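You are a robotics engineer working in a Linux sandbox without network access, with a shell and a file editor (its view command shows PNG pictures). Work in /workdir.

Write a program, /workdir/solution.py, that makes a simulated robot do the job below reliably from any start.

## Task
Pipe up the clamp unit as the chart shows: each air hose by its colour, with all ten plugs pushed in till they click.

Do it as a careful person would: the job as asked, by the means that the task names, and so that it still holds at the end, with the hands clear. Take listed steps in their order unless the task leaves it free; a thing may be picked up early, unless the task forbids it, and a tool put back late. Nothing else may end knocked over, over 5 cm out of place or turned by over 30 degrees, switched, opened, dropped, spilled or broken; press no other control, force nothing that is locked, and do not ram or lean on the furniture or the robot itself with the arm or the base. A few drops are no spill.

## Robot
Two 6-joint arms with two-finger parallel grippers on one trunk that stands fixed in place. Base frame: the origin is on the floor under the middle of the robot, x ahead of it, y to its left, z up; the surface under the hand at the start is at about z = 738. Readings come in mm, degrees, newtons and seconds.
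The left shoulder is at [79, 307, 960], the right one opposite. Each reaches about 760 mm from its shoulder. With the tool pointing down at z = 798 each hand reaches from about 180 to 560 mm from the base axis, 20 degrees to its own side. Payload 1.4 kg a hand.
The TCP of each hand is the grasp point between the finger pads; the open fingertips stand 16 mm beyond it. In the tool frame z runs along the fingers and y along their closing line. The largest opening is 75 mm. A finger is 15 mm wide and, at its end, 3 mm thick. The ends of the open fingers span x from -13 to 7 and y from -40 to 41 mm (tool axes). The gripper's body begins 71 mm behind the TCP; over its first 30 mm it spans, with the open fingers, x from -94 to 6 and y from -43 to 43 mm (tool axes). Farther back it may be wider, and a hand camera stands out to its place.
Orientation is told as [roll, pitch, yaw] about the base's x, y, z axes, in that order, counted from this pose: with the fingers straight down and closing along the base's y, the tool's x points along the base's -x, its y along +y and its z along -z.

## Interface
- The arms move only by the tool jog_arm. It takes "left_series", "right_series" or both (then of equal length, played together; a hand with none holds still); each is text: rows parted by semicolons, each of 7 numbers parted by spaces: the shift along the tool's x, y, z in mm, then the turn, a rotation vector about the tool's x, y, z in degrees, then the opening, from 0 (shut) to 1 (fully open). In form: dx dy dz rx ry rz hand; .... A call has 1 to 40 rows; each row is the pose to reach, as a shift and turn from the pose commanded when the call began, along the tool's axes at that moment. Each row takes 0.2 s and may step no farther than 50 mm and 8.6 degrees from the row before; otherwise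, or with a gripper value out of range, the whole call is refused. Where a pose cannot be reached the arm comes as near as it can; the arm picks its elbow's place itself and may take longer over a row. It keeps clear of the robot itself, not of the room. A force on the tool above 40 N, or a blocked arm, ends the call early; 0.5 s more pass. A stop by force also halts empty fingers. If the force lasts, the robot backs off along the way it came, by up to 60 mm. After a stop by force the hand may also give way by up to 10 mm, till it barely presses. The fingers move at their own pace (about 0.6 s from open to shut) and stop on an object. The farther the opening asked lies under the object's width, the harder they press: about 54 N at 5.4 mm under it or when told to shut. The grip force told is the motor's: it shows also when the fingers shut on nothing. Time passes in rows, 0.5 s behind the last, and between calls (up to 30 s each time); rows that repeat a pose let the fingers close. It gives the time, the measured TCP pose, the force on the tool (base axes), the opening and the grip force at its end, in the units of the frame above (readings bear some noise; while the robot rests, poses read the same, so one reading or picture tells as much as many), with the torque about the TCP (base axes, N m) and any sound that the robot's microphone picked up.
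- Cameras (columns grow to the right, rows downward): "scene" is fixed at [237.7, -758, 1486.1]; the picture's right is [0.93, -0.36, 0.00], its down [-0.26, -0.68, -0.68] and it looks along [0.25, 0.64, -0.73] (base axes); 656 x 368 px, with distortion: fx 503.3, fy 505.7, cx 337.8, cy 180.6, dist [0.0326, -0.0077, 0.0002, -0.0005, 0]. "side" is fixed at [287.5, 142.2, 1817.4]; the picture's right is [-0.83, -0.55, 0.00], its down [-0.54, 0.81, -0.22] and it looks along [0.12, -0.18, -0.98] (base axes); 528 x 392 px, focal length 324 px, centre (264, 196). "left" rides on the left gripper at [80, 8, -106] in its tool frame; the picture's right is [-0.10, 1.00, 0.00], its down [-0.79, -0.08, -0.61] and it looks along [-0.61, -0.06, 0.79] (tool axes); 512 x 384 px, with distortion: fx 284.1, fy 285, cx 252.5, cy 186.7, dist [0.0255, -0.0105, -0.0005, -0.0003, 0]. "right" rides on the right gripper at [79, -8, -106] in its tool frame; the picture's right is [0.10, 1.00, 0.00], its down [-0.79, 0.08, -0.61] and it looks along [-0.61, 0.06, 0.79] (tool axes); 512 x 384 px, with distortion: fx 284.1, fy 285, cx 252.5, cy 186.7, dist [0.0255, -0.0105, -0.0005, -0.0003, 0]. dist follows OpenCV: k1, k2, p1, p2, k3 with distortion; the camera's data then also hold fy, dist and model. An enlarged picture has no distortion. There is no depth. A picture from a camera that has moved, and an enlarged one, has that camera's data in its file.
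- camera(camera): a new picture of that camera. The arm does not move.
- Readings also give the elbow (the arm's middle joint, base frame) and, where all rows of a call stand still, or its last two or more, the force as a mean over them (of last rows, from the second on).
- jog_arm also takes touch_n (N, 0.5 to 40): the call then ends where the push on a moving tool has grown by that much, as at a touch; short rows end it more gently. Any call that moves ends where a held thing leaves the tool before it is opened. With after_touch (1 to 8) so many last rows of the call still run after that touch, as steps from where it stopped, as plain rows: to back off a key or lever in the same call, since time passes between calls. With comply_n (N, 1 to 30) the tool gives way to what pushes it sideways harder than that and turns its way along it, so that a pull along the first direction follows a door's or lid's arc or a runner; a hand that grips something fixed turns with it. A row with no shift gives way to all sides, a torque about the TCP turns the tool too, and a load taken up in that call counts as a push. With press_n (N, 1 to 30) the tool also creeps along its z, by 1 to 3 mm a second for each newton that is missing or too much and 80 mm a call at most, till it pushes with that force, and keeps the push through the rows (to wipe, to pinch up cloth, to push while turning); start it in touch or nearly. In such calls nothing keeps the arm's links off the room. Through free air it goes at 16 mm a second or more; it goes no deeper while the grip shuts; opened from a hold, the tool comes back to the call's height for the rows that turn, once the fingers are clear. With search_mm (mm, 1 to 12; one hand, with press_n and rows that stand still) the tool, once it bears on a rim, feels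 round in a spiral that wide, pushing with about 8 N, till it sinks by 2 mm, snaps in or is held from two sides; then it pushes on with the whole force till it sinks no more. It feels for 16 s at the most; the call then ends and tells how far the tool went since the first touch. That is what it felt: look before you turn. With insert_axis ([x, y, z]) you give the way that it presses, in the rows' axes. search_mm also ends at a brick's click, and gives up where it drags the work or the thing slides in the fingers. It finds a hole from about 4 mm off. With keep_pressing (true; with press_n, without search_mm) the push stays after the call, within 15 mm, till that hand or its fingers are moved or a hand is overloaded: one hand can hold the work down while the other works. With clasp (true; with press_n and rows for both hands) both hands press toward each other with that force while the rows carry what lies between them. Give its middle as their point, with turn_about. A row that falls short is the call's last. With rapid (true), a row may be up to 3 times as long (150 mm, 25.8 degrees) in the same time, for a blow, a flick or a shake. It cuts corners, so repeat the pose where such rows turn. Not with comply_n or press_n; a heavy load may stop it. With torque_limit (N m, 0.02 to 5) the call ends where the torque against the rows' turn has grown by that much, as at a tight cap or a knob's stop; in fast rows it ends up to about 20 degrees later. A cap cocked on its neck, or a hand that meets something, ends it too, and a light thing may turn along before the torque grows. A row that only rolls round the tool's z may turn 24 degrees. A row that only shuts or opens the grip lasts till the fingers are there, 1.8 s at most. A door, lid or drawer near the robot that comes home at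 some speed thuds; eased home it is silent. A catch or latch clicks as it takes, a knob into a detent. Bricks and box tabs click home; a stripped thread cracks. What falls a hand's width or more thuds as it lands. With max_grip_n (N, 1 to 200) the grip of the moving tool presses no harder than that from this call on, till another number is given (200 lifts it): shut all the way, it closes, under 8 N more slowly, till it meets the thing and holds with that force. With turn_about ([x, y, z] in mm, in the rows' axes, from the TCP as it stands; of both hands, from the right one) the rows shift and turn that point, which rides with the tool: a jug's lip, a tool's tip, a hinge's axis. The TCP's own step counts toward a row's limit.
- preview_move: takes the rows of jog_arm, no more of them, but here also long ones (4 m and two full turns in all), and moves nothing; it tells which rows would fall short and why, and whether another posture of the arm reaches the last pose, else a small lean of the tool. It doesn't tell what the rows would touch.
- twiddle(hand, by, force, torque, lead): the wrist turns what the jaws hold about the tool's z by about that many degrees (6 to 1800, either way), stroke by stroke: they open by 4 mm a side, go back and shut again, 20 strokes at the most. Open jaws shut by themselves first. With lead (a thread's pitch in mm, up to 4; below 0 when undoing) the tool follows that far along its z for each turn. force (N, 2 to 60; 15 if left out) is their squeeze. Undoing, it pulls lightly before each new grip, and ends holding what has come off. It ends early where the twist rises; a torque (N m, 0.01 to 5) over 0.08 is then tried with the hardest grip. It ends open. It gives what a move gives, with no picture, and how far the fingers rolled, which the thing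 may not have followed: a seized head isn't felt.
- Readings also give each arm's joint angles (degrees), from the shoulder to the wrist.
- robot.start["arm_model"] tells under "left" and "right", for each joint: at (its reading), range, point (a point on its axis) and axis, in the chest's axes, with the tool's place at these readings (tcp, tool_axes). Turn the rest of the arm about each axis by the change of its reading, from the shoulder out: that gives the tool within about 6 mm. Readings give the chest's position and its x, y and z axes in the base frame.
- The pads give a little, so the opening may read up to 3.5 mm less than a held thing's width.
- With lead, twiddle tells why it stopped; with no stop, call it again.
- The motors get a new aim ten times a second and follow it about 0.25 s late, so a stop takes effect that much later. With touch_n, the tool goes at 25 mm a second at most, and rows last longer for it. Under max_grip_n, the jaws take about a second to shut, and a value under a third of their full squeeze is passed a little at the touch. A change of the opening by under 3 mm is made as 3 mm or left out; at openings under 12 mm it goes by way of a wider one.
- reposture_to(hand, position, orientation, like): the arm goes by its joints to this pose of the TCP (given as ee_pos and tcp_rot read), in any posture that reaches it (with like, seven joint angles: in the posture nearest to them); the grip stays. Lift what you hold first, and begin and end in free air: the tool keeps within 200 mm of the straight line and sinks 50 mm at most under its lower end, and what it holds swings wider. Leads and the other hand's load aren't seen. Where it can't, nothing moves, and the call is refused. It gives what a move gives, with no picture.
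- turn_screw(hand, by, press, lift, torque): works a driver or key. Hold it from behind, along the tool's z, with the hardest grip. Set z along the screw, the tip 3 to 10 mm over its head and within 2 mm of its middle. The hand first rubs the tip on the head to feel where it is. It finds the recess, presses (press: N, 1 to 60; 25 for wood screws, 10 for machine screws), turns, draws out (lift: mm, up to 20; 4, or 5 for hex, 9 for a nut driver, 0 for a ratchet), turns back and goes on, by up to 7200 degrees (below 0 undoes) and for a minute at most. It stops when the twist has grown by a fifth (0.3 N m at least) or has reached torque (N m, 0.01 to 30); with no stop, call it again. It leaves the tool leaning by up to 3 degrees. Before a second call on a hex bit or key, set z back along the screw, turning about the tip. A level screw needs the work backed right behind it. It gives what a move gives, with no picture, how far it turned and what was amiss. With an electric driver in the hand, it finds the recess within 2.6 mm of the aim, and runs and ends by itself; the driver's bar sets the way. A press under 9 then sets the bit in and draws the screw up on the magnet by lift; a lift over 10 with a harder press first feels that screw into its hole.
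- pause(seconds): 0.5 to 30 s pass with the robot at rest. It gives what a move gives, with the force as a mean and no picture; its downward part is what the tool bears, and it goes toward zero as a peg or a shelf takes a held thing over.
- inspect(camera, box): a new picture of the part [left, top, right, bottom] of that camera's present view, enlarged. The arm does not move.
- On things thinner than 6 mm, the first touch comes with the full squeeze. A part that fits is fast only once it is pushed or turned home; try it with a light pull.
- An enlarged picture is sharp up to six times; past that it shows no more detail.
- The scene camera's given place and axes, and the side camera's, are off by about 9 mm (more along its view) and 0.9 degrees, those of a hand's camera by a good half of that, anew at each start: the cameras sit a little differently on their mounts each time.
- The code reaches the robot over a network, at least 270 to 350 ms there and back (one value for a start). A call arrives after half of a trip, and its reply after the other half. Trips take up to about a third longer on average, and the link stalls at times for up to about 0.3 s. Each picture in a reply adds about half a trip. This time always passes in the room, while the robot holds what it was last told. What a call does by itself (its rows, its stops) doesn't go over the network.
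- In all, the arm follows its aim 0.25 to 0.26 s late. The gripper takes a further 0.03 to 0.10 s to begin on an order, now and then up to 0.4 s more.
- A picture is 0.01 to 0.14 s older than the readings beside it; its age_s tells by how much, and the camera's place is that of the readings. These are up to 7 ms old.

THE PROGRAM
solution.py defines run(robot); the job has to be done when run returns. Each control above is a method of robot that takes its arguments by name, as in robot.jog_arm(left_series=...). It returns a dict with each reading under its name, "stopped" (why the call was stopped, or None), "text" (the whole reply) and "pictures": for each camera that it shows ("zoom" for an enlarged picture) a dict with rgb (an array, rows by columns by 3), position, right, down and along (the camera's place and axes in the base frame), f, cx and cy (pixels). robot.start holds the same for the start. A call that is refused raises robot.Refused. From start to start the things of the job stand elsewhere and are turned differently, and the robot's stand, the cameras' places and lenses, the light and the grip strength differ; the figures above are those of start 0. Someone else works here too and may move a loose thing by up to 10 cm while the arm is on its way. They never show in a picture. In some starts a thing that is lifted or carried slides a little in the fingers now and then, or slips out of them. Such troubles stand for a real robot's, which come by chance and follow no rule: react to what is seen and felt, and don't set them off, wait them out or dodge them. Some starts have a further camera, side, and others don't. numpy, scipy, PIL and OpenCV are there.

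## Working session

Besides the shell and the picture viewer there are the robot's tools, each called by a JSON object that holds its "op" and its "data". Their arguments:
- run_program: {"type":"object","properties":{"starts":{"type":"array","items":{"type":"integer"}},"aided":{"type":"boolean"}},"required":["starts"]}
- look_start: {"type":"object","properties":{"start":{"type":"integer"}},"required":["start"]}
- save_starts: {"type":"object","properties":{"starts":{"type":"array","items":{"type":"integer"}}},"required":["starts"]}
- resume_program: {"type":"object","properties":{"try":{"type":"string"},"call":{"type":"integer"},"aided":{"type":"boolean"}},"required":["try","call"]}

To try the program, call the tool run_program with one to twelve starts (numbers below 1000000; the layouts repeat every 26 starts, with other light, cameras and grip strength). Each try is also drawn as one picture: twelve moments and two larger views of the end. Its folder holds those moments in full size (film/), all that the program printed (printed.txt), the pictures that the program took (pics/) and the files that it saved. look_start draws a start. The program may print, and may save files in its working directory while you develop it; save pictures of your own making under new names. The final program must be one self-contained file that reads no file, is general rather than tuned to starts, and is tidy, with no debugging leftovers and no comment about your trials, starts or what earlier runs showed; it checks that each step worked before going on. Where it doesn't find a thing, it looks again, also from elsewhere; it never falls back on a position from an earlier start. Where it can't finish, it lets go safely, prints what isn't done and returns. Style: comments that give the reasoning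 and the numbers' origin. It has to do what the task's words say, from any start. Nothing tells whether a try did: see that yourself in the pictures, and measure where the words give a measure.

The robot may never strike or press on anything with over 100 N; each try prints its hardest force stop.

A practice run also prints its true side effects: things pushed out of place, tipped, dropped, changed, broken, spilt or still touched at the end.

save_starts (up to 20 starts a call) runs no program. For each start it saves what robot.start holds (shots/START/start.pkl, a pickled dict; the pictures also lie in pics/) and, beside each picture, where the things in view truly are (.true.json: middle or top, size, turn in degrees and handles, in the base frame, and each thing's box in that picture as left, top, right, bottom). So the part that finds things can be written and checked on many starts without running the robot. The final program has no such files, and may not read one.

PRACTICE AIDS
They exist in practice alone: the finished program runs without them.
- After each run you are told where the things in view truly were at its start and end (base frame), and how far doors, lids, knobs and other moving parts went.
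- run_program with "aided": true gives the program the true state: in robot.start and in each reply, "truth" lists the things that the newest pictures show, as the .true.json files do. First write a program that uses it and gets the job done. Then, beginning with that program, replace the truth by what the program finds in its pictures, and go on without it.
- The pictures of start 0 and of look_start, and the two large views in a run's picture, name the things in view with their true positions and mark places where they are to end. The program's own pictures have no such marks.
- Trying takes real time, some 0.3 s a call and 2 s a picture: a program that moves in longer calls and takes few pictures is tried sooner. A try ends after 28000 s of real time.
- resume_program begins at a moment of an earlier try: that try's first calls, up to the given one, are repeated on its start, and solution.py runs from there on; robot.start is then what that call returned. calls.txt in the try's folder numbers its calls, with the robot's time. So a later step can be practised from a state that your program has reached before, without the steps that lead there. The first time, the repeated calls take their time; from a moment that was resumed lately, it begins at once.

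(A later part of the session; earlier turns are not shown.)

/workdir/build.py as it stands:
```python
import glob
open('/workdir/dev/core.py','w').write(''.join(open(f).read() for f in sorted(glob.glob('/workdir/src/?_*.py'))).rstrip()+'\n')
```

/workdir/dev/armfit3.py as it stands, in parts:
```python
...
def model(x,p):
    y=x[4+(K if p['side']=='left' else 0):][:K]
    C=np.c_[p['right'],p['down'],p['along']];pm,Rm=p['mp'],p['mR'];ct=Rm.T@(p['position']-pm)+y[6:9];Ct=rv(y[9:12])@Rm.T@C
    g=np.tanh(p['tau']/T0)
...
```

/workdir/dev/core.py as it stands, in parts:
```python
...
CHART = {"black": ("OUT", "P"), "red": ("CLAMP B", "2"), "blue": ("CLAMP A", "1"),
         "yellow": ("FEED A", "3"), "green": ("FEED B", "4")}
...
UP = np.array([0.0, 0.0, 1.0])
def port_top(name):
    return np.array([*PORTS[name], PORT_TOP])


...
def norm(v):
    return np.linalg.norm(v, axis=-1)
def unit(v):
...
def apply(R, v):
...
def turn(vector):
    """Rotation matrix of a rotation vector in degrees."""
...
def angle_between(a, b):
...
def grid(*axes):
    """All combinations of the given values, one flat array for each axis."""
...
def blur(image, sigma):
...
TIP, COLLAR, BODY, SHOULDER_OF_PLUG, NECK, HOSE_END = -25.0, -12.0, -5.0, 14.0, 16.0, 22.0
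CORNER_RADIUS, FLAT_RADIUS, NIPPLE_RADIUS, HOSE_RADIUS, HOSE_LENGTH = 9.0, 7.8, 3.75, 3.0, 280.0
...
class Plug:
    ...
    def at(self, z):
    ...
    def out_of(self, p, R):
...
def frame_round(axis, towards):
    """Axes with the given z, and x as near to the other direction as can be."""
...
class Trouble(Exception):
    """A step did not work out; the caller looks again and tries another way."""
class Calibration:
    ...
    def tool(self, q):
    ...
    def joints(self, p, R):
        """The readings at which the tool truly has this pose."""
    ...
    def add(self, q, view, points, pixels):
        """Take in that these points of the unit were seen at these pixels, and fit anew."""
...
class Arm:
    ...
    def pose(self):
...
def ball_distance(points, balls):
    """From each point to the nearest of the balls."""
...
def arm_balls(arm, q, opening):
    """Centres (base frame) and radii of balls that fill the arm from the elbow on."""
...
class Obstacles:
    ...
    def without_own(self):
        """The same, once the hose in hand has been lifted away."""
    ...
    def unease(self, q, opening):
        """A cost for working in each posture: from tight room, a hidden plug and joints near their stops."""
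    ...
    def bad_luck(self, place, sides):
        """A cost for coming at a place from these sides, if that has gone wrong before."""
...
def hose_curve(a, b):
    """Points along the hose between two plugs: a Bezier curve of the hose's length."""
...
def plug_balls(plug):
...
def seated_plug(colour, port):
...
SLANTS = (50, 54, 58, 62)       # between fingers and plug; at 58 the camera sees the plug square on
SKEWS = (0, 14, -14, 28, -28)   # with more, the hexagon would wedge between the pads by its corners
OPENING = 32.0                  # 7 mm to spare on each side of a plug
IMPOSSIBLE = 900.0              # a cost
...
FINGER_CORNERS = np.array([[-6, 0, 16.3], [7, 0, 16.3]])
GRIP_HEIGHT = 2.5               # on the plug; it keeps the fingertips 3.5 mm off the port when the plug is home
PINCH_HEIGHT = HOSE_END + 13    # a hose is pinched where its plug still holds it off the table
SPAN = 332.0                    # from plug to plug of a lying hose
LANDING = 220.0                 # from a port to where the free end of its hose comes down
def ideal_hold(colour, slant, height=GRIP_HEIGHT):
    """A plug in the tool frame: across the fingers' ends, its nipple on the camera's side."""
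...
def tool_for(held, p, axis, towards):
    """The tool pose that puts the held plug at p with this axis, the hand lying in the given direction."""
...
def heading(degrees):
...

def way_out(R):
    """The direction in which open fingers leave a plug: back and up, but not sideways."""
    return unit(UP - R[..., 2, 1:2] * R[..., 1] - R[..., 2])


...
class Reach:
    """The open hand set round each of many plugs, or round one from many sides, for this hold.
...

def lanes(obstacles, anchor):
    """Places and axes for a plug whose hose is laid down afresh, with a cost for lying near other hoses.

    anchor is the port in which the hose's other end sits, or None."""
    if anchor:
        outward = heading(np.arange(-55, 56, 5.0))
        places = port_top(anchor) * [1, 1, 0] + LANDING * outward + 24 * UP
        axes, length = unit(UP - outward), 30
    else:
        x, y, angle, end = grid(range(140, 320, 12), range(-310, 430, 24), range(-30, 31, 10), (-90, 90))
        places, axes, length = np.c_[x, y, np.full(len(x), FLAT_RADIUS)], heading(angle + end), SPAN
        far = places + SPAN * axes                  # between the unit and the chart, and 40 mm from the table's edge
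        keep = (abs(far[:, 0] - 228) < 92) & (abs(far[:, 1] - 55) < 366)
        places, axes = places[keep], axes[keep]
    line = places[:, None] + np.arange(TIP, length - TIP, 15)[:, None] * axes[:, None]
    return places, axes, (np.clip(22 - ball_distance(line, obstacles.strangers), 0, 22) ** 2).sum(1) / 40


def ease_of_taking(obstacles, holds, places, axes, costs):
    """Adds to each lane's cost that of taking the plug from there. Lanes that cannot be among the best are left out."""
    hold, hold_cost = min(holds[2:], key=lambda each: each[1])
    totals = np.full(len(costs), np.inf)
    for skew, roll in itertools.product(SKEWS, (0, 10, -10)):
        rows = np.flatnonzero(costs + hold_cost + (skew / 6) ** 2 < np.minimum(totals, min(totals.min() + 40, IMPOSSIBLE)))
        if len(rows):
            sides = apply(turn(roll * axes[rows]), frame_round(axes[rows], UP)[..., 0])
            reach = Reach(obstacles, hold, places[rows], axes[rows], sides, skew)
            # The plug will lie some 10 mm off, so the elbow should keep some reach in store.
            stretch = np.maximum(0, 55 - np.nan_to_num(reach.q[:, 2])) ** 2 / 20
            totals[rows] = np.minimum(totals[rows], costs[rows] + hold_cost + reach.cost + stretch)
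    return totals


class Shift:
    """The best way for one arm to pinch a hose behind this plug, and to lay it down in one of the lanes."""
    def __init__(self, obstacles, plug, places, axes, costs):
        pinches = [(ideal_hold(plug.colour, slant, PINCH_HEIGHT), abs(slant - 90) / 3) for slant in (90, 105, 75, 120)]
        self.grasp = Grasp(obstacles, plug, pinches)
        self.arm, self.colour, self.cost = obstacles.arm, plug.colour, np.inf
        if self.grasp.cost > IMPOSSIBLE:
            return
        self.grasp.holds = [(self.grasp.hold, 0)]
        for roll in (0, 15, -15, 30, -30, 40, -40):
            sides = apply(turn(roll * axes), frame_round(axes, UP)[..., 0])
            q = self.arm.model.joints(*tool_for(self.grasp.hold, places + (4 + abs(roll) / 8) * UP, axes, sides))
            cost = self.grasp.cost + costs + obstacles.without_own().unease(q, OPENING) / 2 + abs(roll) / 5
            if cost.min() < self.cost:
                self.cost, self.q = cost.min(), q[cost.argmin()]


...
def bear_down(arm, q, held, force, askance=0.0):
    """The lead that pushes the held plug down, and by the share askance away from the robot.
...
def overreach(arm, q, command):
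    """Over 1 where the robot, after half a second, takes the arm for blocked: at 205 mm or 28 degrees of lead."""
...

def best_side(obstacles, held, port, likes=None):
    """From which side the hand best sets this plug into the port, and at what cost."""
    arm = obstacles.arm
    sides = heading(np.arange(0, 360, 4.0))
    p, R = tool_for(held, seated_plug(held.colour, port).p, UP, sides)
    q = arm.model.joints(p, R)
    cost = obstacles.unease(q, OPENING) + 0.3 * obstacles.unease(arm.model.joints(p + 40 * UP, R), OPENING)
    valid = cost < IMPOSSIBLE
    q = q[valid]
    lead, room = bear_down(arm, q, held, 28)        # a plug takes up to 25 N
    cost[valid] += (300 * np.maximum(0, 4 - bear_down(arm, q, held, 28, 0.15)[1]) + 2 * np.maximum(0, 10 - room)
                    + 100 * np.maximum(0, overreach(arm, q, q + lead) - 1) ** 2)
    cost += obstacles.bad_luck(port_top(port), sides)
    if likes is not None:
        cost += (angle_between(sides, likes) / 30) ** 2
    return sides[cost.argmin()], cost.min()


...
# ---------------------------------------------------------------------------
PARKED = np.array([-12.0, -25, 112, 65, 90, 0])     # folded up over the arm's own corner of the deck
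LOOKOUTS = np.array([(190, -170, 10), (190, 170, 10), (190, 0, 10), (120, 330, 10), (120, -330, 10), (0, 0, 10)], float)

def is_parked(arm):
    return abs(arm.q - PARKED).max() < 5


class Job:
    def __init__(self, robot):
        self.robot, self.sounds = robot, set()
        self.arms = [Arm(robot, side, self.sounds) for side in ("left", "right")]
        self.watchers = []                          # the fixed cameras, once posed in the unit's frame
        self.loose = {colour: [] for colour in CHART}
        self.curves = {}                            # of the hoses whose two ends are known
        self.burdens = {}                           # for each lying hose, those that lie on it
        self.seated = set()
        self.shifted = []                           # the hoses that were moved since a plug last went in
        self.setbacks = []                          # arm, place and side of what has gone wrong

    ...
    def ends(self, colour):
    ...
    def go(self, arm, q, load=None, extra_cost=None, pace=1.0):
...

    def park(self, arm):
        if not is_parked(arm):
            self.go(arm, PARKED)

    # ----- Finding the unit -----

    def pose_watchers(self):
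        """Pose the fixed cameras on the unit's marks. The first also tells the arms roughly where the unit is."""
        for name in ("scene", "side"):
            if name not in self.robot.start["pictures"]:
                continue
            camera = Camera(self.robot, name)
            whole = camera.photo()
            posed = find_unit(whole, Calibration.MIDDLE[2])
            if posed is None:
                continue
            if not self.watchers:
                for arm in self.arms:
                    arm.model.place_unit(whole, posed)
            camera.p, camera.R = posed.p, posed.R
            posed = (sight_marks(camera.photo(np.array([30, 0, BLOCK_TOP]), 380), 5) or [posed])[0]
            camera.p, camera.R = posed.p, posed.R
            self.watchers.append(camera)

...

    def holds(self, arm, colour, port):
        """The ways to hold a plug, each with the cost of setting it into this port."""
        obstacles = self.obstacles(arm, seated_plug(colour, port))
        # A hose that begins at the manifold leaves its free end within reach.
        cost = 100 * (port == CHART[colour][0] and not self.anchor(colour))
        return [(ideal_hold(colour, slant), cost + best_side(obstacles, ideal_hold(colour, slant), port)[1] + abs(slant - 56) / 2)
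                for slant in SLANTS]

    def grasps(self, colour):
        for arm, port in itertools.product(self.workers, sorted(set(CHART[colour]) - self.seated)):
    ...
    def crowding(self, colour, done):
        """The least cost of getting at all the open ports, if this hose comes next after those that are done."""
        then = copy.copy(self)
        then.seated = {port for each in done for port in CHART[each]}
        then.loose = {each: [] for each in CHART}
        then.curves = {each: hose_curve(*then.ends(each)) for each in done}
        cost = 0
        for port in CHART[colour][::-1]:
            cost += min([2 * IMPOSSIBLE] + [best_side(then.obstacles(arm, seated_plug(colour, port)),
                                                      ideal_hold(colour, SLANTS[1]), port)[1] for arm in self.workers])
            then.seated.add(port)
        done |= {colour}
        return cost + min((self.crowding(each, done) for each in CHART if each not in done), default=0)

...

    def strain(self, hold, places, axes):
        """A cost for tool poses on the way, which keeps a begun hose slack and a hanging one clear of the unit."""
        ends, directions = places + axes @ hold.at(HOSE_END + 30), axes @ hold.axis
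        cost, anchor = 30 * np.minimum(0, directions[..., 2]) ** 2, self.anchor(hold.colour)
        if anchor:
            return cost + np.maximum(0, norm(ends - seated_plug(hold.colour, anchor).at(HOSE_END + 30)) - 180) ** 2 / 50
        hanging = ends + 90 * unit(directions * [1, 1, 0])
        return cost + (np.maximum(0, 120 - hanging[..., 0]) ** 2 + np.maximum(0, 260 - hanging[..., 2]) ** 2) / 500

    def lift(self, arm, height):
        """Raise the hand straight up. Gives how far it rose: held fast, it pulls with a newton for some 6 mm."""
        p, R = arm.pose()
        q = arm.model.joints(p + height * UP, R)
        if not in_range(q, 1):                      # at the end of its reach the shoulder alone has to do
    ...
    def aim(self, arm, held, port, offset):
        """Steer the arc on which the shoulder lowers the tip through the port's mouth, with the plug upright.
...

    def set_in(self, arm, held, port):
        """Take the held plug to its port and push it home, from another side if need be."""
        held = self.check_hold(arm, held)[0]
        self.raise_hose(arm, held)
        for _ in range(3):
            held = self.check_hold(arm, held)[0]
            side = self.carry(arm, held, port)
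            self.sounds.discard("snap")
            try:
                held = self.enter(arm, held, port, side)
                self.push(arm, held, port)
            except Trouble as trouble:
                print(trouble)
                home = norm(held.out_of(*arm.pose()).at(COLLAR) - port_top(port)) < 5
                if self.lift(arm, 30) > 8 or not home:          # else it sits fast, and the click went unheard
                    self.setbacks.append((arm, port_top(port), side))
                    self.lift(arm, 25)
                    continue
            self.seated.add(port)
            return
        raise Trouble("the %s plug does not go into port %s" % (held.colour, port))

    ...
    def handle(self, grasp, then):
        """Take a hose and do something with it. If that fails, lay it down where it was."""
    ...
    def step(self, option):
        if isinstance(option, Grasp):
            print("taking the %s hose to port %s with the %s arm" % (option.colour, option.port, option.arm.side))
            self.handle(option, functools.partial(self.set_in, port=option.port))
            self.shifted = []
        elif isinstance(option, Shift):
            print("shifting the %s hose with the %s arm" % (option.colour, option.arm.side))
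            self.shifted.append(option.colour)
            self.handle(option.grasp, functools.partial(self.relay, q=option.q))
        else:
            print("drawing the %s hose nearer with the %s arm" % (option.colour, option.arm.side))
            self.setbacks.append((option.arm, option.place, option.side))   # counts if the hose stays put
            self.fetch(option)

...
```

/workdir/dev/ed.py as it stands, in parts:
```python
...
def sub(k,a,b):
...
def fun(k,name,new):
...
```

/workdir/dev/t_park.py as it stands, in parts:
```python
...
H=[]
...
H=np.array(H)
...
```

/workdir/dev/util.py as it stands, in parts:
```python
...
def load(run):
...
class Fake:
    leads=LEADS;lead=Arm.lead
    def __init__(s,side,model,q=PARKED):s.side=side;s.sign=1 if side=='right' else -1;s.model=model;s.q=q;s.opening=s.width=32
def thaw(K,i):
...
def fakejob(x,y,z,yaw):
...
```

```bash
cd /workdir/dev; cat >> t_park.py <<'E'
T=H.sum(2)
for n in(1,2,3):
    r=sorted((T[:,:,list(S)].min(-1).sum(1).mean().round(4),T[:,:,list(S)].min(-1).max().round(2),S) for S in itertools.combinations([0,1,2,3,6,7],n));print(r[:3])
E
python3 t_park.py | tail -3; cat ed.py; sed -n 60,212p ../src/e_arm.py
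```

```text
[(np.float64(0.0236), np.float64(0.22), (7,)), (np.float64(0.0301), np.float64(0.29), (6,)), (np.float64(0.0507), np.float64(0.88), (0,))]
[(np.float64(0.0144), np.float64(0.2), (0, 7)), (np.float64(0.0151), np.float64(0.2), (1, 7)), (np.float64(0.0176), np.float64(0.32), (0, 3))]
[(np.float64(0.0137), np.float64(0.2), (0, 1, 7)), (np.float64(0.014), np.float64(0.2), (0, 3, 7)), (np.float64(0.0142), np.float64(0.2), (0, 2, 7))]
import re,glob
def path(k):return glob.glob('/workdir/src/%s_*.py'%k)[0]
def sub(k,a,b):
    f=path(k);s=open(f).read();assert s.count(a)==1,(f,a,s.count(a));open(f,'w').write(s.replace(a,b))
def fun(k,name,new):
    f=path(k);L=open(f).read().split('\n')
    I=[i for i,l in enumerate(L) if re.match(r' *(def|class) %s\b'%name,l)];assert len(I)==1,(name,I)
    i=I[0];ind=len(L[i])-len(L[i].lstrip());j=i+1
    while j<len(L) and (not L[j].strip() or len(L[j])-len(L[j].lstrip())>ind):j+=1
    k=j
    while not L[k-1].strip():k-=1
    L[i:(k if new.strip() else j)]=new.strip('\n').rstrip().split('\n') if new.strip() else []
    open(f,'w').write('\n'.join(L))
        return q - self.joint_error(q - self.x[6:12])

    def add(self, q, view, points, pixels):
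        """Take in that these points of the unit were seen at these pixels, and fit anew."""
        # A mark is found to 0.15 pixels; the play of the joints moves all marks of a view together.
        nudged = np.array([view.moved(*self.camera(q + nudge)).project(points).ravel()
                           for nudge in [np.zeros(6), *np.diag(self.PLAY)]])
        play = nudged[1:] - nudged[0]
        weight = np.linalg.inv(np.linalg.cholesky(0.15 ** 2 * np.eye(pixels.size) + play.T @ play))
        self.sightings.append((q, view, points, pixels, weight))
        postures = np.array([sighting[0] for sighting in self.sightings])

        def residual(x):
            self.use(x)
            misses = [w @ (v.moved(p, R).project(marks) - seen).ravel()
                      for (_, v, marks, seen, w), p, R in zip(self.sightings, *self.camera(postures))]
            return np.concatenate([*misses, x / self.SPREAD])

        x = least_squares(residual, self.x, x_scale=self.SPREAD, max_nfev=10).x
        self.use(least_squares(residual, x, x_scale=self.SPREAD, loss="soft_l1", f_scale=2.5, max_nfev=15).x)


# Measured on the arms: a joint's torque in N m for each degree that the command leads it, the
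# leads at which friction lets it turn backwards and forwards, and how exactly it then stops.
STIFFNESS = np.radians([80, 80, 80, 10, 10, 10])
LEADS = np.array([[-0.3, -1.65, -1.1, -0.95, -0.8, -0.7], [0.3, 1.2, 0.65, 1.05, 0.95, 0.7]])
SCATTER = np.array([0.1, 0.2, 0.25, 0.2, 0.15, 0.15])
RUN_UP = 0.8                                        # a joint that breaks loose jumps by about half of this
FULL_OPENING = 75.0


class Arm:
    """Drives one arm by joint angles and keeps track of the pose last commanded."""

    def __init__(self, robot, side, sounds):
        self.robot, self.side, self.sounds = robot, side, sounds
        self.sign = 1 if side == "right" else -1
        self.read(robot.start)
        self.camera = Camera(robot, side)
        p, R = forward(self.sign, self.q)[:2]
        self.model = Calibration(self.sign, (self.camera.p - p) @ R, R.T @ self.camera.R)
        self.opening = min(self.width, FULL_OPENING)
        self.leads = LEADS.copy()
        self.resync()

    def read(self, reply):
        # The third joint angle is a dummy. The others are rounded, which the TCP's place makes up for.
        told = np.delete(np.array(reply[self.side + "_joint angles"], float), 2)
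        rest = reply[self.side + "_ee_pos"] - forward(self.sign, told)[0]
        self.q = told + np.degrees(rest @ np.linalg.pinv(levers(self.sign, told, np.zeros(3)), 0.1))
        self.width = reply[self.side + "_grip_width"]
        self.force = np.array(reply[self.side + "_wrist_force"], float)
        self.sounds.update(sound for sound in ("snap", "pop") if sound in str(reply.get("heard")))

    def resync(self):
        """Rows count from the commanded pose, which is never told: so command the present one."""
        self.command = self.q.copy()
        p, R = forward(self.sign, self.command)[:2]
        angles = Rotation.from_matrix(R @ TOOL_DOWN).as_euler("xyz", degrees=True)
        try:
            self.read(self.robot.reposture_to(hand=self.side, position=p.tolist(), orientation=angles.tolist(),
                                              like=np.insert(self.command, 2, 0).tolist()))
        except self.robot.Refused:
            pass                                    # then the measured pose is the best guess

    def pose(self):
        return self.model.tool(self.q)

    def series(self, commands):
        p0, R0 = forward(self.sign, self.command)[:2]
        p, R = forward(self.sign, np.array(commands))[:2]
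        rows = np.c_[(p - p0) @ R0, turn_vector(R0.T @ R), np.full(len(p), self.opening / FULL_OPENING)]
        return {self.side + "_series": "; ".join(" ".join("%.3f" % value for value in row) for row in rows)}

    def play(self, commands, **options):
        """Send one row for each set of joint angles. False if the robot cut them short."""
        for first in range(0, len(commands), 40):
            part = commands[first:first + 40]
            try:
                reply = self.robot.jog_arm(**self.series(part), **options)
            except self.robot.Refused:
                return False
            self.read(reply)
            self.command = part[-1]
            if reply["stopped"] or "out of reach" in reply["text"]:
                self.resync()
                return False
        return True

    def spaced(self, waypoints, pace=1.0):
        """Rows through the waypoints, each within the 50 mm and 8.6 degrees that a row may take."""
        rows, last = [], self.command
        for q in waypoints:
            p, R = forward(self.sign, np.linspace(last, q, 11))[:2]
            steps = max(norm(np.diff(p, axis=0)).max() / 45,
                        norm(turn_vector(R[1:] @ R[:-1].transpose(0, 2, 1))).max() / 8)
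            rows += list(np.linspace(last, q, int(10 * steps / pace) + 2)[1:])
            last = q
        return rows

    def lead(self, way=0.0):
        """The leads that turn the joints this way (-1 or 1), or leave them to their friction (0)."""
        return self.leads.mean(0) + way * (self.leads[1] - self.leads[0]) / 2

    def move(self, waypoints, pace=1.0):
        """Go through joint waypoints, and wait three rows for the joints to come to rest."""
        commands, last = [], self.q
        for q in waypoints:
            lead = self.lead(0.9 * np.clip((q - last) / 0.3, -1, 1))
            commands += [last + 0.05 * (q - last) + lead, q + lead]
            last = q
        return self.play(self.spaced(commands, pace) + 3 * commands[-1:])

    def creep(self, turns, free=True):
        """Turn some joints by a little. One that has less than RUN_UP to go first backs off upwards."""
        downwards = np.where(levers(self.sign, self.q, np.zeros(3))[:, 2] > 1, -1, 1)
        short = (abs(turns) < RUN_UP) & (turns != 0)
        way = np.where(short, downwards, np.sign(turns))
        goal = self.q + turns
        start = np.where(short, goal - way * RUN_UP, self.q)
        back = 2 * [start + self.lead(-way * short)]
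        forth = list(np.linspace(start, goal, 4) + self.lead(way))
        if self.play(self.spaced(back + forth) + 3 * forth[-1:]) and free:
            self.leads += 0.4 * np.clip(goal - self.q, -0.5, 0.5) * [way < 0, way > 0]
            self.leads = np.clip(self.leads, LEADS - 0.6, LEADS + 0.6)

    def sweeps(self, point):
        """For a degree of each joint: the shift of this point of the tool, then its turn, in the unit's frame."""
        axes = forward(self.sign, self.q)[3]
        return np.c_[np.radians(levers(self.sign, self.q, point)) @ self.model.axes, axes @ self.model.axes]

    def steer(self, point, change, gauges):
        """Shift and turn the tool about a point of it, using those few joints that will leave the least error.

        Each row of gauges is a direction of change divided by the error that can be borne in it."""
        effect, wanted = self.sweeps(point) @ gauges.T, gauges @ change
        options = []
        for used in itertools.product((0, 1), repeat=6):
            part = effect * np.c_[list(used)]
            turns = np.linalg.solve(part @ part.T + 0.01 * np.eye(6), part @ wanted) * used
            error = np.sum((turns @ part - wanted) ** 2) + np.sum((SCATTER[:, None] * part) ** 2) + 0.01 * turns @ turns
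            options.append((error, turns))
        self.creep(min(options[1:], key=lambda option: option[0])[1])

    def grip(self, opening, lead=0.0, **options):
        self.opening = opening
        return self.play(self.spaced(5 * [self.q + lead + self.lead(np.clip(4 * lead, -1, 1))]), **options)

    def photo(self, target=None, span=None):
        self.camera.p, self.camera.R = self.model.camera(self.q)
        return self.camera.photo(target, span)
```

```bash
cd /workdir/dev; cp -r ../src ../v/src031; cat > t.py <<'E'
from ed import *
sub('h','''PARKED = np.array([-12.0, -25, 112, 65, 90, 0])     # folded up over the arm's own corner of the deck
''','''# An arm waits folded up: over its own shoulder, swung outwards or swung inwards.
PARKINGS = np.array([[25, -50, 122, 80, 90, 0], [-80, -25, 112, 65, 90, 0], [25, -25, 112, 65, 90, 0]], float)
''')
sub('h','''    return abs(arm.q - PARKED).max() < 5
''','''    return abs(arm.q - PARKINGS).max(1).min() < 5
''')
fun('h','park','''
    def park(self, arm):
        """Fold the arm up where it hides least of the work from the fixed cameras."""
        x, y = grid(range(-30, 331, 40), range(-300, 301, 50))
        work = arm.model.origin + np.c_[x, y] @ arm.model.axes.T[:2]
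        centres, radii = arm_balls(arm, PARKINGS, 0.0)
        hidden = 0.01 * np.arange(len(PARKINGS))
        for name in self.fixed:
            eye = self.robot.start["pictures"][name]["position"]
            hidden += (norm(np.cross((centres - eye)[:, None], unit(work - eye)[:, None])) < radii + 10).any(2).mean(1)
        if abs(arm.q - PARKINGS[hidden.argmin()]).max() > 5:
            self.go(arm, PARKINGS[hidden.argmin()])
''')
sub('h','''        self.watchers = []                          # the''','''        self.fixed = [name for name in ("scene", "side") if name in robot.start["pictures"]]
        self.watchers = []                          # the''')
sub('h','''        for name in ("scene", "side"):
            if name not in self.robot.start["pictures"]:
                continue
''','''        for name in self.fixed:
''')
fun('g','best_side','''
def in_the_way(sides, way):
    """A cost for a hand that lies where the hose wants to go: the hose would be drawn taut over its body."""
    return np.maximum(0, 75 - angle_between(sides, way)) ** 2 / 4


def best_side(obstacles, held, port, anchor, extra_cost=0):
    """From which side the hand best sets this plug into the port, and at what cost."""
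    arm = obstacles.arm
    p, R = tool_for(held, seated_plug(held.colour, port).p, UP, SIDES)
    q = arm.model.joints(p, R)
    cost = obstacles.unease(q, OPENING) + 0.3 * obstacles.unease(arm.model.joints(p + 40 * UP, R), OPENING)
    valid = cost < IMPOSSIBLE
    q = q[valid]
    lead, room = bear_down(arm, q, held, 28)        # a plug takes up to 25 N
    cost[valid] += (300 * np.maximum(0, 4 - bear_down(arm, q, held, 28, 0.15)[1]) + 2 * np.maximum(0, 10 - room)
                    + 100 * np.maximum(0, overreach(arm, q, q + lead) - 1) ** 2)
    cost += obstacles.bad_luck(port_top(port), SIDES) + extra_cost
    if anchor:
        cost += in_the_way(SIDES, port_top(anchor) - port_top(port))
    return SIDES[cost.argmin()], cost.min()


def hanging_end(axes):
    """From a held plug with this axis to the tip of the one that hangs from it, as a weighted elastic rod bends."""
    return 110 * unit(axes * [1, 1, 0]) - (200 + 1.07 * angle_between(axes, UP))[..., None] * UP


def touch_down(obstacles, held, spot, outward, later):
    """A posture in which the hose's free end just reaches this spot, and from which the later one is near; or None."""
    tilt, way, roll, sunk = grid(range(30, 91, 15), range(0, 360, 10), range(-105, 106, 15), (-10, 25, 60))
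    axes = turn(tilt[:, None] * heading(way + 90)) @ UP
    q = obstacles.arm.model.joints(*tool_for(held, spot - hanging_end(axes) - sunk[:, None] * UP, axes, from_above(axes, roll)))
    cost = (obstacles.unease(q, OPENING) + (angle_between(heading(way), outward) / 12) ** 2 + sunk / 2
            + 0.3 * np.nan_to_num(abs(q - later).max(1)))
    return q[cost.argmin()] if cost.min() < IMPOSSIBLE else None
''')
sub('g','''def way_out(R):''','''SIDES = heading(np.arange(0, 360, 4.0))


def from_above(axes, roll):
    """Directions square to these axes, rolled about them out of the highest."""
    return apply(turn(np.c_[roll] * axes), frame_round(axes, UP)[..., 0])


def way_out(R):''')
sub('g','''            sides = apply(turn(roll * axes[rows]), frame_round(axes[rows], UP)[..., 0])
            reach = Reach(obstacles, hold, places[rows], axes[rows], sides, skew)
''','''            reach = Reach(obstacles, hold, places[rows], axes[rows], from_above(axes[rows], roll), skew)
''')
sub('g','''            sides = apply(turn(roll * axes), frame_round(axes, UP)[..., 0])
            q = self.arm.model.joints(*tool_for(self.grasp.hold, places + (4 + abs(roll) / 8) * UP, axes, sides))
''','''            poses = tool_for(self.grasp.hold, places + (4 + abs(roll) / 8) * UP, axes, from_above(axes, roll))
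            q = self.arm.model.joints(*poses)
''')
sub('g','''        pinches = [(ideal_hold(plug.colour, slant, PINCH_HEIGHT), abs(slant - 90) / 3) for slant in (90, 105, 75, 120)]
''','''        # The plug holds the first bit of its hose off the table. A slanting hand sees the plug from farther along.
        pinches = [(ideal_hold(plug.colour, slant, HOSE_END + along), abs(slant - 90) / 3 + along - 13)
                   for slant, along in ((90, 13), (105, 13), (75, 13), (120, 13), (60, 25), (52, 36))]
''')
sub('g','''PINCH_HEIGHT = HOSE_END + 13    # a hose is pinched where its plug still holds it off the table
''','')
fun('h','holds','''
    def holds(self, arm, colour, port):
        """The ways to hold a plug, each with the cost of setting it into this port."""
        obstacles, anchor = self.obstacles(arm, seated_plug(colour, port)), self.anchor(colour)
        # A hose that begins at the manifold leaves its free end within reach.
        cost = 100 * (port == CHART[colour][0] and not anchor)
        holds = [(ideal_hold(colour, slant), cost + abs(slant - 56) / 2) for slant in SLANTS]
        return [(hold, cost + best_side(obstacles, hold, port, anchor)[1]) for hold, cost in holds]
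''')
fun('h','shifts','''
    def lanes(self, colour):
        """Places and axes for a loose plug of this hose, the cost of lying there, and that of going on from there."""
        anchor = self.anchor(colour)
        port = next(port for port in CHART[colour][::-1] if port != anchor)
        surroundings = [self.obstacles(arm, seated_plug(colour, port)).without_own() for arm in self.workers]
        places, axes, crowded = lanes(surroundings[0], anchor)
        costs = [ease_of_taking(each, self.holds(each.arm, colour, port), places, axes, crowded) for each in surroundings]
        return places, axes, crowded, np.min(costs, 0)

    def landings(self, colour, port):
        """The ways in which the free end may lie from this port once a hose is begun there, and their costs."""
        then = copy.copy(self)
        then.seated, then.loose = self.seated | {port}, {**self.loose, colour: []}
        places, _, _, costs = then.lanes(colour)
        # From a bad place it can be shifted, and it comes down some 10 degrees off the aim.
        return unit((places - port_top(port)) * [1, 1, 0]), blur(np.minimum(costs, costs.min() + 100).clip(0, IMPOSSIBLE), 2).ravel()

    def shifts(self, colour, aside=False):
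        """Ways to lay the hose where a plug is easy to take, or else just aside."""
        places, axes, crowded, costs = self.lanes(colour)
        if aside:
            costs = np.minimum(costs, crowded + places[:, 0] / 4) + 2 * crowded
        best = np.argsort(costs)[:200]
        places, axes, costs = places[best], axes[best], costs[best]
        if not self.anchor(colour):                 # the end that is not held comes to lie less exactly
            places, axes, costs = np.r_[places, places + SPAN * axes], np.r_[axes, -axes], np.r_[costs, costs + 30]
        for arm, plug in itertools.product(self.workers, self.loose[colour]):
            yield Shift(self.obstacles(arm, plug), plug, places, axes, costs)
''')
sub('h','''                                                      ideal_hold(colour, SLANTS[1]), port)[1] for arm in self.workers])''',
'''                                                      ideal_hold(colour, SLANTS[1]), port, then.anchor(colour))[1]
                                            for arm in self.workers])''')
fun('h','strain','''
    def strain(self, hold, places, axes):
        """A cost for tool poses on the way, which keeps a begun hose slack and a hanging one clear of the unit."""
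        plugs, directions, anchor = places + axes @ hold.p, axes @ hold.axis, self.anchor(hold.colour)
        cost = 30 * np.minimum(0, directions[..., 2]) ** 2
        if anchor:
            way = seated_plug(hold.colour, anchor).at(HOSE_END + 30) - plugs - (HOSE_END + 30) * directions
            behind = in_the_way(np.cross(directions, -axes[..., 2]), np.cross(directions, way))
            return cost + np.maximum(0, norm(way) - 180) ** 2 / 50 + behind / 50
        end = plugs + hanging_end(directions)       # from an upright plug it might swing round to any side
        return (cost + np.maximum(0, 25 - angle_between(directions, UP)) / 2
                + (np.maximum(0, 135 - end[..., 0]) ** 2 + np.maximum(0, 10 - end[..., 2]) ** 2) / 500)
''')
fun('h','carry','''
    def carry(self, arm, held, port, landings):
        """Bring the held plug over the port, setting a free end down on the way. Gives the side on which the hand lies."""
        obstacles, anchor = self.obstacles(arm, seated_plug(held.colour, port)), self.anchor(held.colour)
        if anchor:
            p, R = arm.pose()
            axis = R @ held.axis
            untwisted = turn(unit(np.cross(axis, UP)) * angle_between(axis, UP)) @ -R[:, 2] * [1, 1, 0]
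            extra_cost = (angle_between(SIDES, untwisted) / 30) ** 2
        else:
            ways, way_costs = landings
            extra_cost = (way_costs - way_costs.min() + in_the_way(SIDES[:, None], ways)).min(1)
        side, cost = best_side(obstacles, held, port, anchor, extra_cost)
        if cost > IMPOSSIBLE or ((FINGER_CORNERS - held.p) @ held.axis).min() < COLLAR:
            raise Trouble("the %s plug cannot be set in as it is held" % held.colour)
        over = arm.model.joints(*tool_for(held, seated_plug(held.colour, port).p + 50 * UP, UP, side))
        strain = functools.partial(self.strain, held)
        if not anchor and arm.pose()[0][2] > 150:
            way = ways[(way_costs + in_the_way(side, ways)).argmin()]
            q = touch_down(obstacles, held, port_top(port) * [1, 1, 0] + (LANDING - 20) * way, way, over)
            if q is not None:
                self.go(arm, q, plug_balls(held), strain, 0.35)
        self.go(arm, over, plug_balls(held), anchor and strain, 0.35)
        if norm(arm.pose()[0] - arm.model.tool(over)[0]) > 30:
            raise Trouble("the %s hose holds the hand back" % held.colour)
        return side
''')
sub('h','''    def set_in(self, arm, held, port):''','''    def set_in(self, arm, held, port, landings):''')
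sub('h','''self.carry(arm, held, port)''','''self.carry(arm, held, port, landings)''')
sub('h','''            self.handle(option, functools.partial(self.set_in, port=option.port))
''','''            landings = None if self.anchor(option.colour) else self.landings(option.colour, option.port)
            self.handle(option, functools.partial(self.set_in, port=option.port, landings=landings))
''')
E
python3 t.py; cd ..; python3 build.py; grep -n "def blur" -A4 src/*.py; cd dev; sed -i 's/q=PARKED/q=PARKINGS[0]/' util.py; cat t_plan.py
```

```text
src/c_view.py:71:def blur(image, sigma):
src/c_view.py-72-    return cv2.GaussianBlur(image.astype(np.float32), (0, 0), sigma)
src/c_view.py-73-
src/c_view.py-74-
src/c_view.py-75-def disc(radius):
from util import *
# t_plan.py RUN start:call ...   what would be chosen now
ims=[];S=2.2
for a in sys.argv[2:]:
    s,n=a.split(':');run='%s_start%s'%(sys.argv[1],s);PH,K=load(run);i=next(i for i,j in enumerate(K['jobs']) if j['n']>=int(n));job=thaw(K,i);job.shifted=[]
    v=pic(run,[p for p in PH if p['tag'].startswith('survey') and p['call']<=job.n][-1]);ly=[c for c in CHART if len(job.loose[c])==2]
    job.burdens={c:[u for u in ly if u!=c and c in ly and lies_under(v,c,*((*job.loose[e],job.curves[e]) for e in(c,u)))] for c in CHART}
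    im=np.ascontiguousarray(v.top_view(v.rgb,np.array([170,0,5.]),(215,420),S)[0][::-1,::-1,::-1]);U=lambda P:np.round(np.c_[(420-P[:,1])/S,(385-P[:,0])/S]).astype(np.int32)
    done=frozenset(c for c in CHART if set(CHART[c])<=job.seated);t=time.time();cr={c[:3]:round(job.crowding(c,done)) for c in CHART if c not in done};t1=time.time();o=job.choose()
    print(a,cr,'%.1f+%.1fs'%(t1-t,time.time()-t1),end=' ')
    if o:
        g=getattr(o,'grasp',o);print(type(o).__name__,o.colour,o.arm.side,'%.0f/%.0f'%(o.cost,g.cost),g.q.reshape(-1,6)[0].round())
        cv2.circle(im,tuple(U(g.place[None])[0].tolist()),7,(255,0,255))
        if isinstance(o,Shift):cv2.polylines(im,[U(g.hold.out_of(*o.arm.model.tool(o.q)).at(np.array([0,SPAN])))],False,(255,0,255))
        if isinstance(o,Rake):cv2.polylines(im,[U(o.arm.model.tool(o.q)[0])],False,(255,255,0))
    else:print(None)
    ims.append(label(im,a+' '+' '.join('%s/%s'%(u[:3],c[:3]) for c in CHART for u in job.burdens[c])))
sheet(ims,4)
```

```bash
cd /workdir/dev; cat > t.py <<'E'
from ed import *
sub('h','''        if anchor:
            p, R = arm.pose()
            axis = R @ held.axis
            untwisted = turn(unit(np.cross(axis, UP)) * angle_between(axis, UP)) @ -R[:, 2] * [1, 1, 0]
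            extra_cost = (angle_between(SIDES, untwisted) / 30) ** 2
        else:
            ways, way_costs = landings
            extra_cost = (way_costs - way_costs.min() + in_the_way(SIDES[:, None], ways)).min(1)
''','''        if landings:
            ways, way_costs = landings
            extra_cost = (way_costs - way_costs.min() + in_the_way(SIDES[:, None], ways)).min(1)
        else:
            R = arm.pose()[1]
            axis = R @ held.axis
            untwisted = turn(unit(np.cross(axis, UP)) * angle_between(axis, UP)) @ -R[:, 2] * [1, 1, 0]
            extra_cost = (angle_between(SIDES, untwisted) / 30) ** 2
''')
sub('h','''        if not anchor and arm.pose()[0][2] > 150:
''','''        if landings:
''')
sub('h','''            side = self.carry(arm, held, port, landings)
''','''            side, landings = self.carry(arm, held, port, landings), None
''')
E
python3 t.py; cd ..; python3 build.py; cd dev; cat > t_touch.py <<'E'
from util import *
az=lambda v:np.degrees(np.arctan2(v[1],v[0]))
B=pickle.load(open('boards.pkl','rb'))
for s in map(int,sys.argv[1:]):
    b=B[s][0];job=fakejob(*b);job.burdens={c:[] for c in CHART};job.shifted=[];done=frozenset();print('start',s,b)
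    while len(done)<5:
        c=min((c for c in CHART if c not in done),key=lambda c:job.crowding(c,done));far,port=CHART[c];h=ideal_hold(c,58)
        t=time.time();ways,wc=job.landings(c,port)
        arm=min(job.arms,key=lambda a:min(x[1] for x in job.holds(a,c,port)));ob=job.obstacles(arm,seated_plug(c,port))
        side,cost=best_side(ob,h,port,None,(wc-wc.min()+in_the_way(SIDES[:,None],ways)).min(1));way=ways[(wc+in_the_way(side,ways)).argmin()]
        over=arm.model.joints(*tool_for(h,seated_plug(c,port).p+50*UP,UP,side))
        q=touch_down(ob,h,port_top(port)*[1,1,0]+200*way,way,over)
        job.seated.add(port);second=[round(min(x[1] for x in job.holds(a,c,far)+[(0,9999)])) for a in job.arms]
        print('  %-6s %s cost %.0f side %.0f way %.0f (%.0f, best %.0f)'%(c,arm.side[0],cost,az(side),az(way),(wc+in_the_way(side,ways)).min(),wc.min()),'2nd',second,end=' ')
        if q is None:print('no touch')
        else:w=h.out_of(*arm.model.tool(q));print(w.p.round(),'tilt %.0f toward %.0f'%(angle_between(w.axis,UP),az(w.axis)),'dq',(q-over).round(),'%.1fs'%(time.time()-t))
        job.seated.add(far);job.curves[c]=hose_curve(*job.ends(c));done|={c}
E
python3 t_touch.py 0 2 8 12 17 24; python3 t_plan.py 031 24:200 2:163
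```

```text
start 0 [ 406.4 -139.6  738.2   -2.6]
  black  l cost 0 side -164 way 55 (38, best 38) 2nd [2, 3] [ 77.  60. 242.] tilt 30 toward 70 dq [-18. -12. -15.  15. -28.   4.] 0.6s
  red    l cost 0 side -176 way -55 (51, best 51) 2nd [1, 2] [199. -47. 306.] tilt 90 toward -140 dq [  -8.   31.  -62.  -22.  -16. -135.] 0.5s
  blue   r cost 0 side 140 way 55 (47, best 47) 2nd [1, 7] [ 60. 161. 242.] tilt 30 toward 60 dq [ -6.   3. -43.   6. -25. -83.] 0.6s
  yellow r cost 8 side -120 way -45 (131, best 123) 2nd [689, 1] [ 86. -92. 242.] tilt 30 toward -60 dq [-13.   4. -34.  27. -16.  28.] 0.7s
  green  r cost 0 side -120 way -45 (900, best 900) 2nd [9999, 1] [  71. -149.  242.] tilt 30 toward -50 dq [-11.   5. -41.  40.  -8.  26.] 0.8s
start 2 [224.7  19.9 738.2  -4.1]
  green  l cost 1 side 40 way -55 (6, best 6) 2nd [34, 1] [  44. -172.  242.] tilt 30 toward -50 dq [  7.   5. -47.  12.  21.  76.] 0.5s
  yellow l cost 93 side 60 way -55 (97, best 4) 2nd [3, 69] [  44. -126.  242.] tilt 30 toward -50 dq [ 12.   6. -52.  34.  32.  58.] 0.6s
  black  l cost 4 side 48 way -40 (6, best 4) 2nd [1, 1] [ 58. -73. 242.] tilt 30 toward -30 dq [  4.   7. -46.  21.   1.  56.] 0.7s
  red    l cost 12 side 60 way -45 (3, best 3) 2nd [1, 2] [ 57. -25. 242.] tilt 30 toward -40 dq [ 10.   8. -51.  31.   9.  49.] 0.8s
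  blue   l cost 80 side 84 way -55 (39, best 20) 2nd [1, 39] [ 60.  23. 242.] tilt 30 toward -60 dq [ 23.   6. -52.  37.  35.  46.] 0.7s
start 8 [ 231.6 -188.8  741.2  -11.3]
  yellow l cost 0 side 56 way -55 (69, best 69) 2nd [222, 3] no touch
  green  l cost 165 side 76 way -55 (900, best 900) 2nd [9999, 14] no touch
  black  l cost 26 side 44 way -55 (31, best 5) 2nd [1, 3] [ 223. -145.  306.] tilt 90 toward -170 dq [ 10.   4.  -8. -89.  66.   4.] 0.4s
  red    l cost 28 side 48 way -55 (26, best 2) 2nd [1, 7] [170. -23. 242.] tilt 30 toward -120 dq [ 14.   1. -28. -27.  82.  75.] 0.5s
  blue   l cost 32 side 88 way -55 (13, best 5) 2nd [1, 6] [ 77.  32. 242.] tilt 30 toward -70 dq [ 16.  26. -90.  79.  61.  38.] 0.7s
start 12 [457.   79.6 749.2   0.8]
  black  l cost 0 side -168 way -55 (106, best 106) 2nd [1, 37] [ 77. -60. 242.] tilt 30 toward -70 dq [ -5.  21. -76.  63. -22. -42.] 0.5s
  red    l cost 0 side 88 way -55 (516, best 516) 2nd [1, 417] [ 44. -34. 242.] tilt 30 toward -50 dq [ 21.   8. -56.  30.  48.  61.] 0.5s
  blue   l cost 0 side 112 way -55 (900, best 900) 2nd [1, 9999] [ 60.  23. 242.] tilt 30 toward -60 dq [ 26.   8. -56.  48.  60.  37.] 0.5s
  yellow l cost 0 side -168 way -55 (126, best 126) 2nd [8, 1] [ 134. -101.  242.] tilt 30 toward -100 dq [ -8.  21. -67.  35. -19. -56.] 0.5s
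  green  l cost 0 side -168 way -55 (94, best 94) 2nd [70, 1] [ 170. -161.  274.] tilt 60 toward -120 dq [ -4.  30. -63. -15.   3. -98.] 0.5s
start 17 [489.9 -58.5 744.2  -9.1]
  black  l cost 0 side -144 way -55 (88, best 88) 2nd [9, 4] no touch
  red    l cost 0 side 88 way -55 (187, best 187) 2nd [1, 91] [185. -34. 306.] tilt 90 toward -130 dq [ 22.  19. -27. -80.  84. -18.] 0.4s
  blue   r cost 0 side 156 way -55 (537, best 537) 2nd [1, 474] [ 77.  32. 242.] tilt 30 toward -70 dq [-19. -18.  -2.  -1. -31.  -8.] 0.6s
  yellow r cost 0 side 172 way -55 (69, best 69) 2nd [273, 1] [  77. -106.  242.] tilt 30 toward -70 dq [-24. -11. -22.  28. -36.   6.] 0.7s
  green  r cost 0 side -112 way -35 (900, best 900) 2nd [9999, 1] [  80. -136.  242.] tilt 30 toward -40 dq [ -8.   0. -36.  36.   5.  38.] 0.6s
start 24 [393.8 -20.5 734.7  -1.4]
  black  l cost 0 side 180 way 55 (26, best 26) 2nd [1, 2] [ 77.  60. 242.] tilt 30 toward 70 dq [-23. -15. -18.  29. -29.  12.] 0.6s
  red    l cost 0 side 88 way -55 (37, best 37) 2nd [1, 16] [ 60. -23. 242.] tilt 30 toward -60 dq [ 20.  13. -67.  52.  57.  48.] 0.6s
  blue   l cost 12 side 120 way 50 (65, best 53) 2nd [1, 145] [ 74. 150. 242.] tilt 30 toward 60 dq [-18.  -5. -24.  23. -19.  26.] 0.7s
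  yellow l cost 0 side -176 way -55 (30, best 30) 2nd [61, 1] [ 170. -115.  242.] tilt 30 toward -120 dq [-11.  24. -68.  22. -18. -63.] 0.5s
  green  l cost 0 side -172 way -55 (37, best 37) 2nd [321, 1] [  30. -327.  271.] tilt 90 toward 40 dq [-14.  29. -51. -42. -85.  34.] 0.4s
24:200 {'bla': 0, 'red': 8, 'blu': 102, 'yel': 0, 'gre': 128} 4.3+0.7s Shift yellow right 54/40 [  0.  39. 151. -75.  59. -59.]
2:163 {'bla': 177, 'red': 177, 'blu': 116, 'yel': 215, 'gre': 107} 4.0+0.2s Grasp green left 36/36 [  37.   37.  107.   45.   92. -102.]
```

```bash
cd /workdir/dev; cat > t.py <<'E'
from ed import *
fun('g','lanes','''
def lanes(obstacles, anchor):
    """Places and axes for a plug whose hose is laid down afresh, with a cost for lying near other hoses.

    anchor is the port in which the hose's other end sits, or None."""
    if anchor:                                      # beyond 50 degrees the plug would come down on a cylinder
        foot, outward = port_top(anchor) * [1, 1, 0], heading(np.arange(-50, 51, 5.0))
        places, axes = foot + LANDING * outward + 24 * UP, unit(UP - outward)
        line = np.concatenate([np.linspace(places + TIP * axes, places - TIP * axes, 4, axis=1),
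                               np.linspace(30 * outward, 130 * outward, 20, axis=1) + foot + 160 * UP], 1)
    else:
        x, y, angle, end = grid(range(140, 320, 12), range(-310, 430, 24), range(-30, 31, 10), (-90, 90))
        places, axes = np.c_[x, y, np.full(len(x), FLAT_RADIUS)], heading(angle + end)
        far = places + SPAN * axes                  # between the unit and the chart, and 40 mm from the table's edge
        keep = (abs(far[:, 0] - 228) < 92) & (abs(far[:, 1] - 55) < 366)
        places, axes = places[keep], axes[keep]
        line = np.linspace(places + TIP * axes, far[keep] - TIP * axes, 26, axis=1)
    return places, axes, (np.clip(22 - ball_distance(line, obstacles.strangers), 0, 22) ** 2).sum(1) / 40
''')
sub('g','''    for skew, roll in itertools.product(SKEWS, (0, 10, -10)):
''','''    rolls = range(-120, 121, 15) if axes[0, 2] > 0.1 else (0, 10, -10)      # a raised plug can be taken from the side
    for skew, roll in itertools.product(SKEWS, rolls):
''')
sub('h','''        then.seated, then.loose = self.seated | {port}, {**self.loose, colour: []}
        places, _, _, costs = then.lanes(colour)
        # From a bad place it can be shifted, and it comes down some 10 degrees off the aim.
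        return unit((places - port_top(port)) * [1, 1, 0]), blur(np.minimum(costs, costs.min() + 100).clip(0, IMPOSSIBLE), 2).ravel()
''','''        then.seated, then.loose = self.seated | {port}, {**self.loose, colour: []}
        places, _, crowded, costs = then.lanes(colour)
        ways = unit((places - port_top(port)) * [1, 1, 0])
        detour = angle_between(ways, port_top(CHART[colour][0]) - port_top(CHART[colour][1]))
        # It comes down some 5 degrees off the aim, and from a bad place it can be shifted.
        return ways, blur(np.minimum(costs, crowded + 150), 1).ravel() + detour / 3
''')
E
python3 t.py; cd ..; python3 build.py; cd dev; python3 t_touch.py 0 2 8 12 17 24
```

```text
start 0 [ 406.4 -139.6  738.2   -2.6]
  black  l cost 0 side -164 way 20 (3, best 3) 2nd [2, 3] [ 85.  31. 242.] tilt 30 toward 20 dq [-25.  -8. -20.   7. -62. -43.] 0.9s
  red    l cost 0 side -176 way 50 (1, best 1) 2nd [1, 2] [ 58. 115. 242.] tilt 30 toward 50 dq [-22. -14. -16.  28. -36.   3.] 0.9s
  blue   r cost 0 side 140 way 50 (40, best 40) 2nd [1, 7] [ 58. 161. 242.] tilt 30 toward 50 dq [ -8.   3. -46.   9. -34. -85.] 0.8s
  yellow r cost 2 side -120 way -45 (3, best 1) 2nd [689, 1] [ 86. -92. 242.] tilt 30 toward -60 dq [-13.   4. -34.  27. -16.  28.] 1.1s
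  green  r cost 0 side -124 way -50 (26, best 26) 2nd [9999, 1] [  74. -150.  242.] tilt 30 toward -60 dq [-11.  -0. -33.  30.  -4.  36.] 0.8s
start 2 [224.7  19.9 738.2  -4.1]
  green  l cost 1 side 40 way -50 (5, best 5) 2nd [34, 1] [  58. -161.  242.] tilt 30 toward -50 dq [  5.   6. -49.  15.  20.  73.] 0.8s
  yellow l cost 0 side 60 way -50 (4, best 4) 2nd [3, 69] [  58. -115.  242.] tilt 30 toward -50 dq [ 10.   6. -52.  36.  31.  56.] 0.6s
  black  l cost 18 side 48 way -25 (18, best 2) 2nd [1, 1] [ 78. -47. 242.] tilt 30 toward -20 dq [ -1.  -0. -34.  10.   2.  65.] 1.0s
  red    l cost 86 side 76 way 10 (56, best 2) 2nd [1, 2] [ 89.  62. 242.] tilt 30 toward 10 dq [-12.   6. -40.  40.  -5.  26.] 0.9s
  blue   l cost 87 side 84 way -10 (49, best 24) 2nd [1, 39] [ 89.  76. 242.] tilt 30 toward -10 dq [  2.   8. -48.  37.  11.  41.] 1.0s
start 8 [ 231.6 -188.8  741.2  -11.3]
  yellow l cost 0 side 56 way -50 (14, best 14) 2nd [222, 3] no touch
  green  l cost 165 side 76 way -50 (62, best 62) 2nd [9999, 14] no touch
  black  l cost 18 side 80 way 5 (7, best 2) 2nd [1, 3] [ 91.  -2. 242.] tilt 30 toward 10 dq [ -7.   3. -39.  35.   7.  41.] 1.0s
  red    l cost 32 side 88 way 15 (17, best 1) 2nd [1, 7] [ 90.  60. 242.] tilt 30 toward 20 dq [-12.   1. -32.  31.  -8.  31.] 1.0s
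  blue   l cost 45 side 88 way -10 (47, best 26) 2nd [1, 6] [ 87.  57. 242.] tilt 30 toward 0 dq [ -3.  10. -56.  52.  11.  36.] 0.9s
start 12 [457.   79.6 749.2   0.8]
  black  l cost 0 side -168 way 20 (2, best 2) 2nd [1, 37] [ 93.  13. 242.] tilt 30 toward 30 dq [-25.   8. -53.  49. -56. -19.] 0.9s
  red    l cost 0 side 124 way 50 (1, best 1) 2nd [1, 417] [ 74. 104. 242.] tilt 30 toward 60 dq [-16.   3. -32.  27. -20.  24.] 0.9s
  blue   l cost 0 side 128 way 50 (27, best 27) 2nd [1, 9999] [ 74. 150. 242.] tilt 30 toward 60 dq [-12.   1. -34.  32.  -8.  31.] 0.7s
  yellow l cost 0 side -168 way -50 (1, best 1) 2nd [8, 1] [148. -91. 242.] tilt 30 toward -100 dq [ -9.  22. -69.  35. -20. -58.] 0.9s
  green  l cost 0 side -168 way -50 (24, best 24) 2nd [70, 1] [ 184. -150.  274.] tilt 60 toward -120 dq [ -6.  32. -65. -14.   2. -98.] 0.9s
start 17 [489.9 -58.5 744.2  -9.1]
  black  l cost 0 side -144 way -10 (15, best 15) 2nd [9, 4] no touch
  red    l cost 6 side 120 way 45 (5, best 3) 2nd [1, 91] [ 71. 103. 242.] tilt 30 toward 50 dq [-11.   4. -38.  32.  -9.  30.] 0.8s
  blue   r cost 0 side 156 way 50 (40, best 40) 2nd [1, 474] no touch
  yellow r cost 0 side 172 way -50 (1, best 1) 2nd [273, 1] [  58. -115.  242.] tilt 30 toward -50 dq [-26. -10. -28.  40. -41.  -1.] 1.1s
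  green  r cost 1 side -124 way -50 (24, best 24) 2nd [9999, 1] [  74. -150.  242.] tilt 30 toward -60 dq [-17.  -0. -28.  25. -21.  24.] 0.7s
start 24 [393.8 -20.5 734.7  -1.4]
  black  l cost 0 side 180 way 20 (2, best 2) 2nd [1, 2] [ 93.  13. 242.] tilt 30 toward 30 dq [-25.   0. -43.  44. -48. -10.] 1.0s
  red    l cost 3 side 120 way 45 (3, best 1) 2nd [1, 16] [ 71. 103. 242.] tilt 30 toward 50 dq [-20.  -2. -27.  31. -29.  17.] 0.9s
  blue   l cost 6 side 120 way 50 (34, best 28) 2nd [1, 145] [ 74. 150. 242.] tilt 30 toward 60 dq [-18.  -5. -24.  23. -19.  26.] 0.9s
  yellow l cost 0 side -176 way -50 (1, best 1) 2nd [61, 1] [ 184. -104.  242.] tilt 30 toward -120 dq [-13.  25. -69.  22. -19. -64.] 0.7s
  green  l cost 0 side -172 way -50 (24, best 24) 2nd [321, 1] [  44. -316.  271.] tilt 90 toward 40 dq [-15.  30. -53. -41. -87.  34.] 0.7s
```

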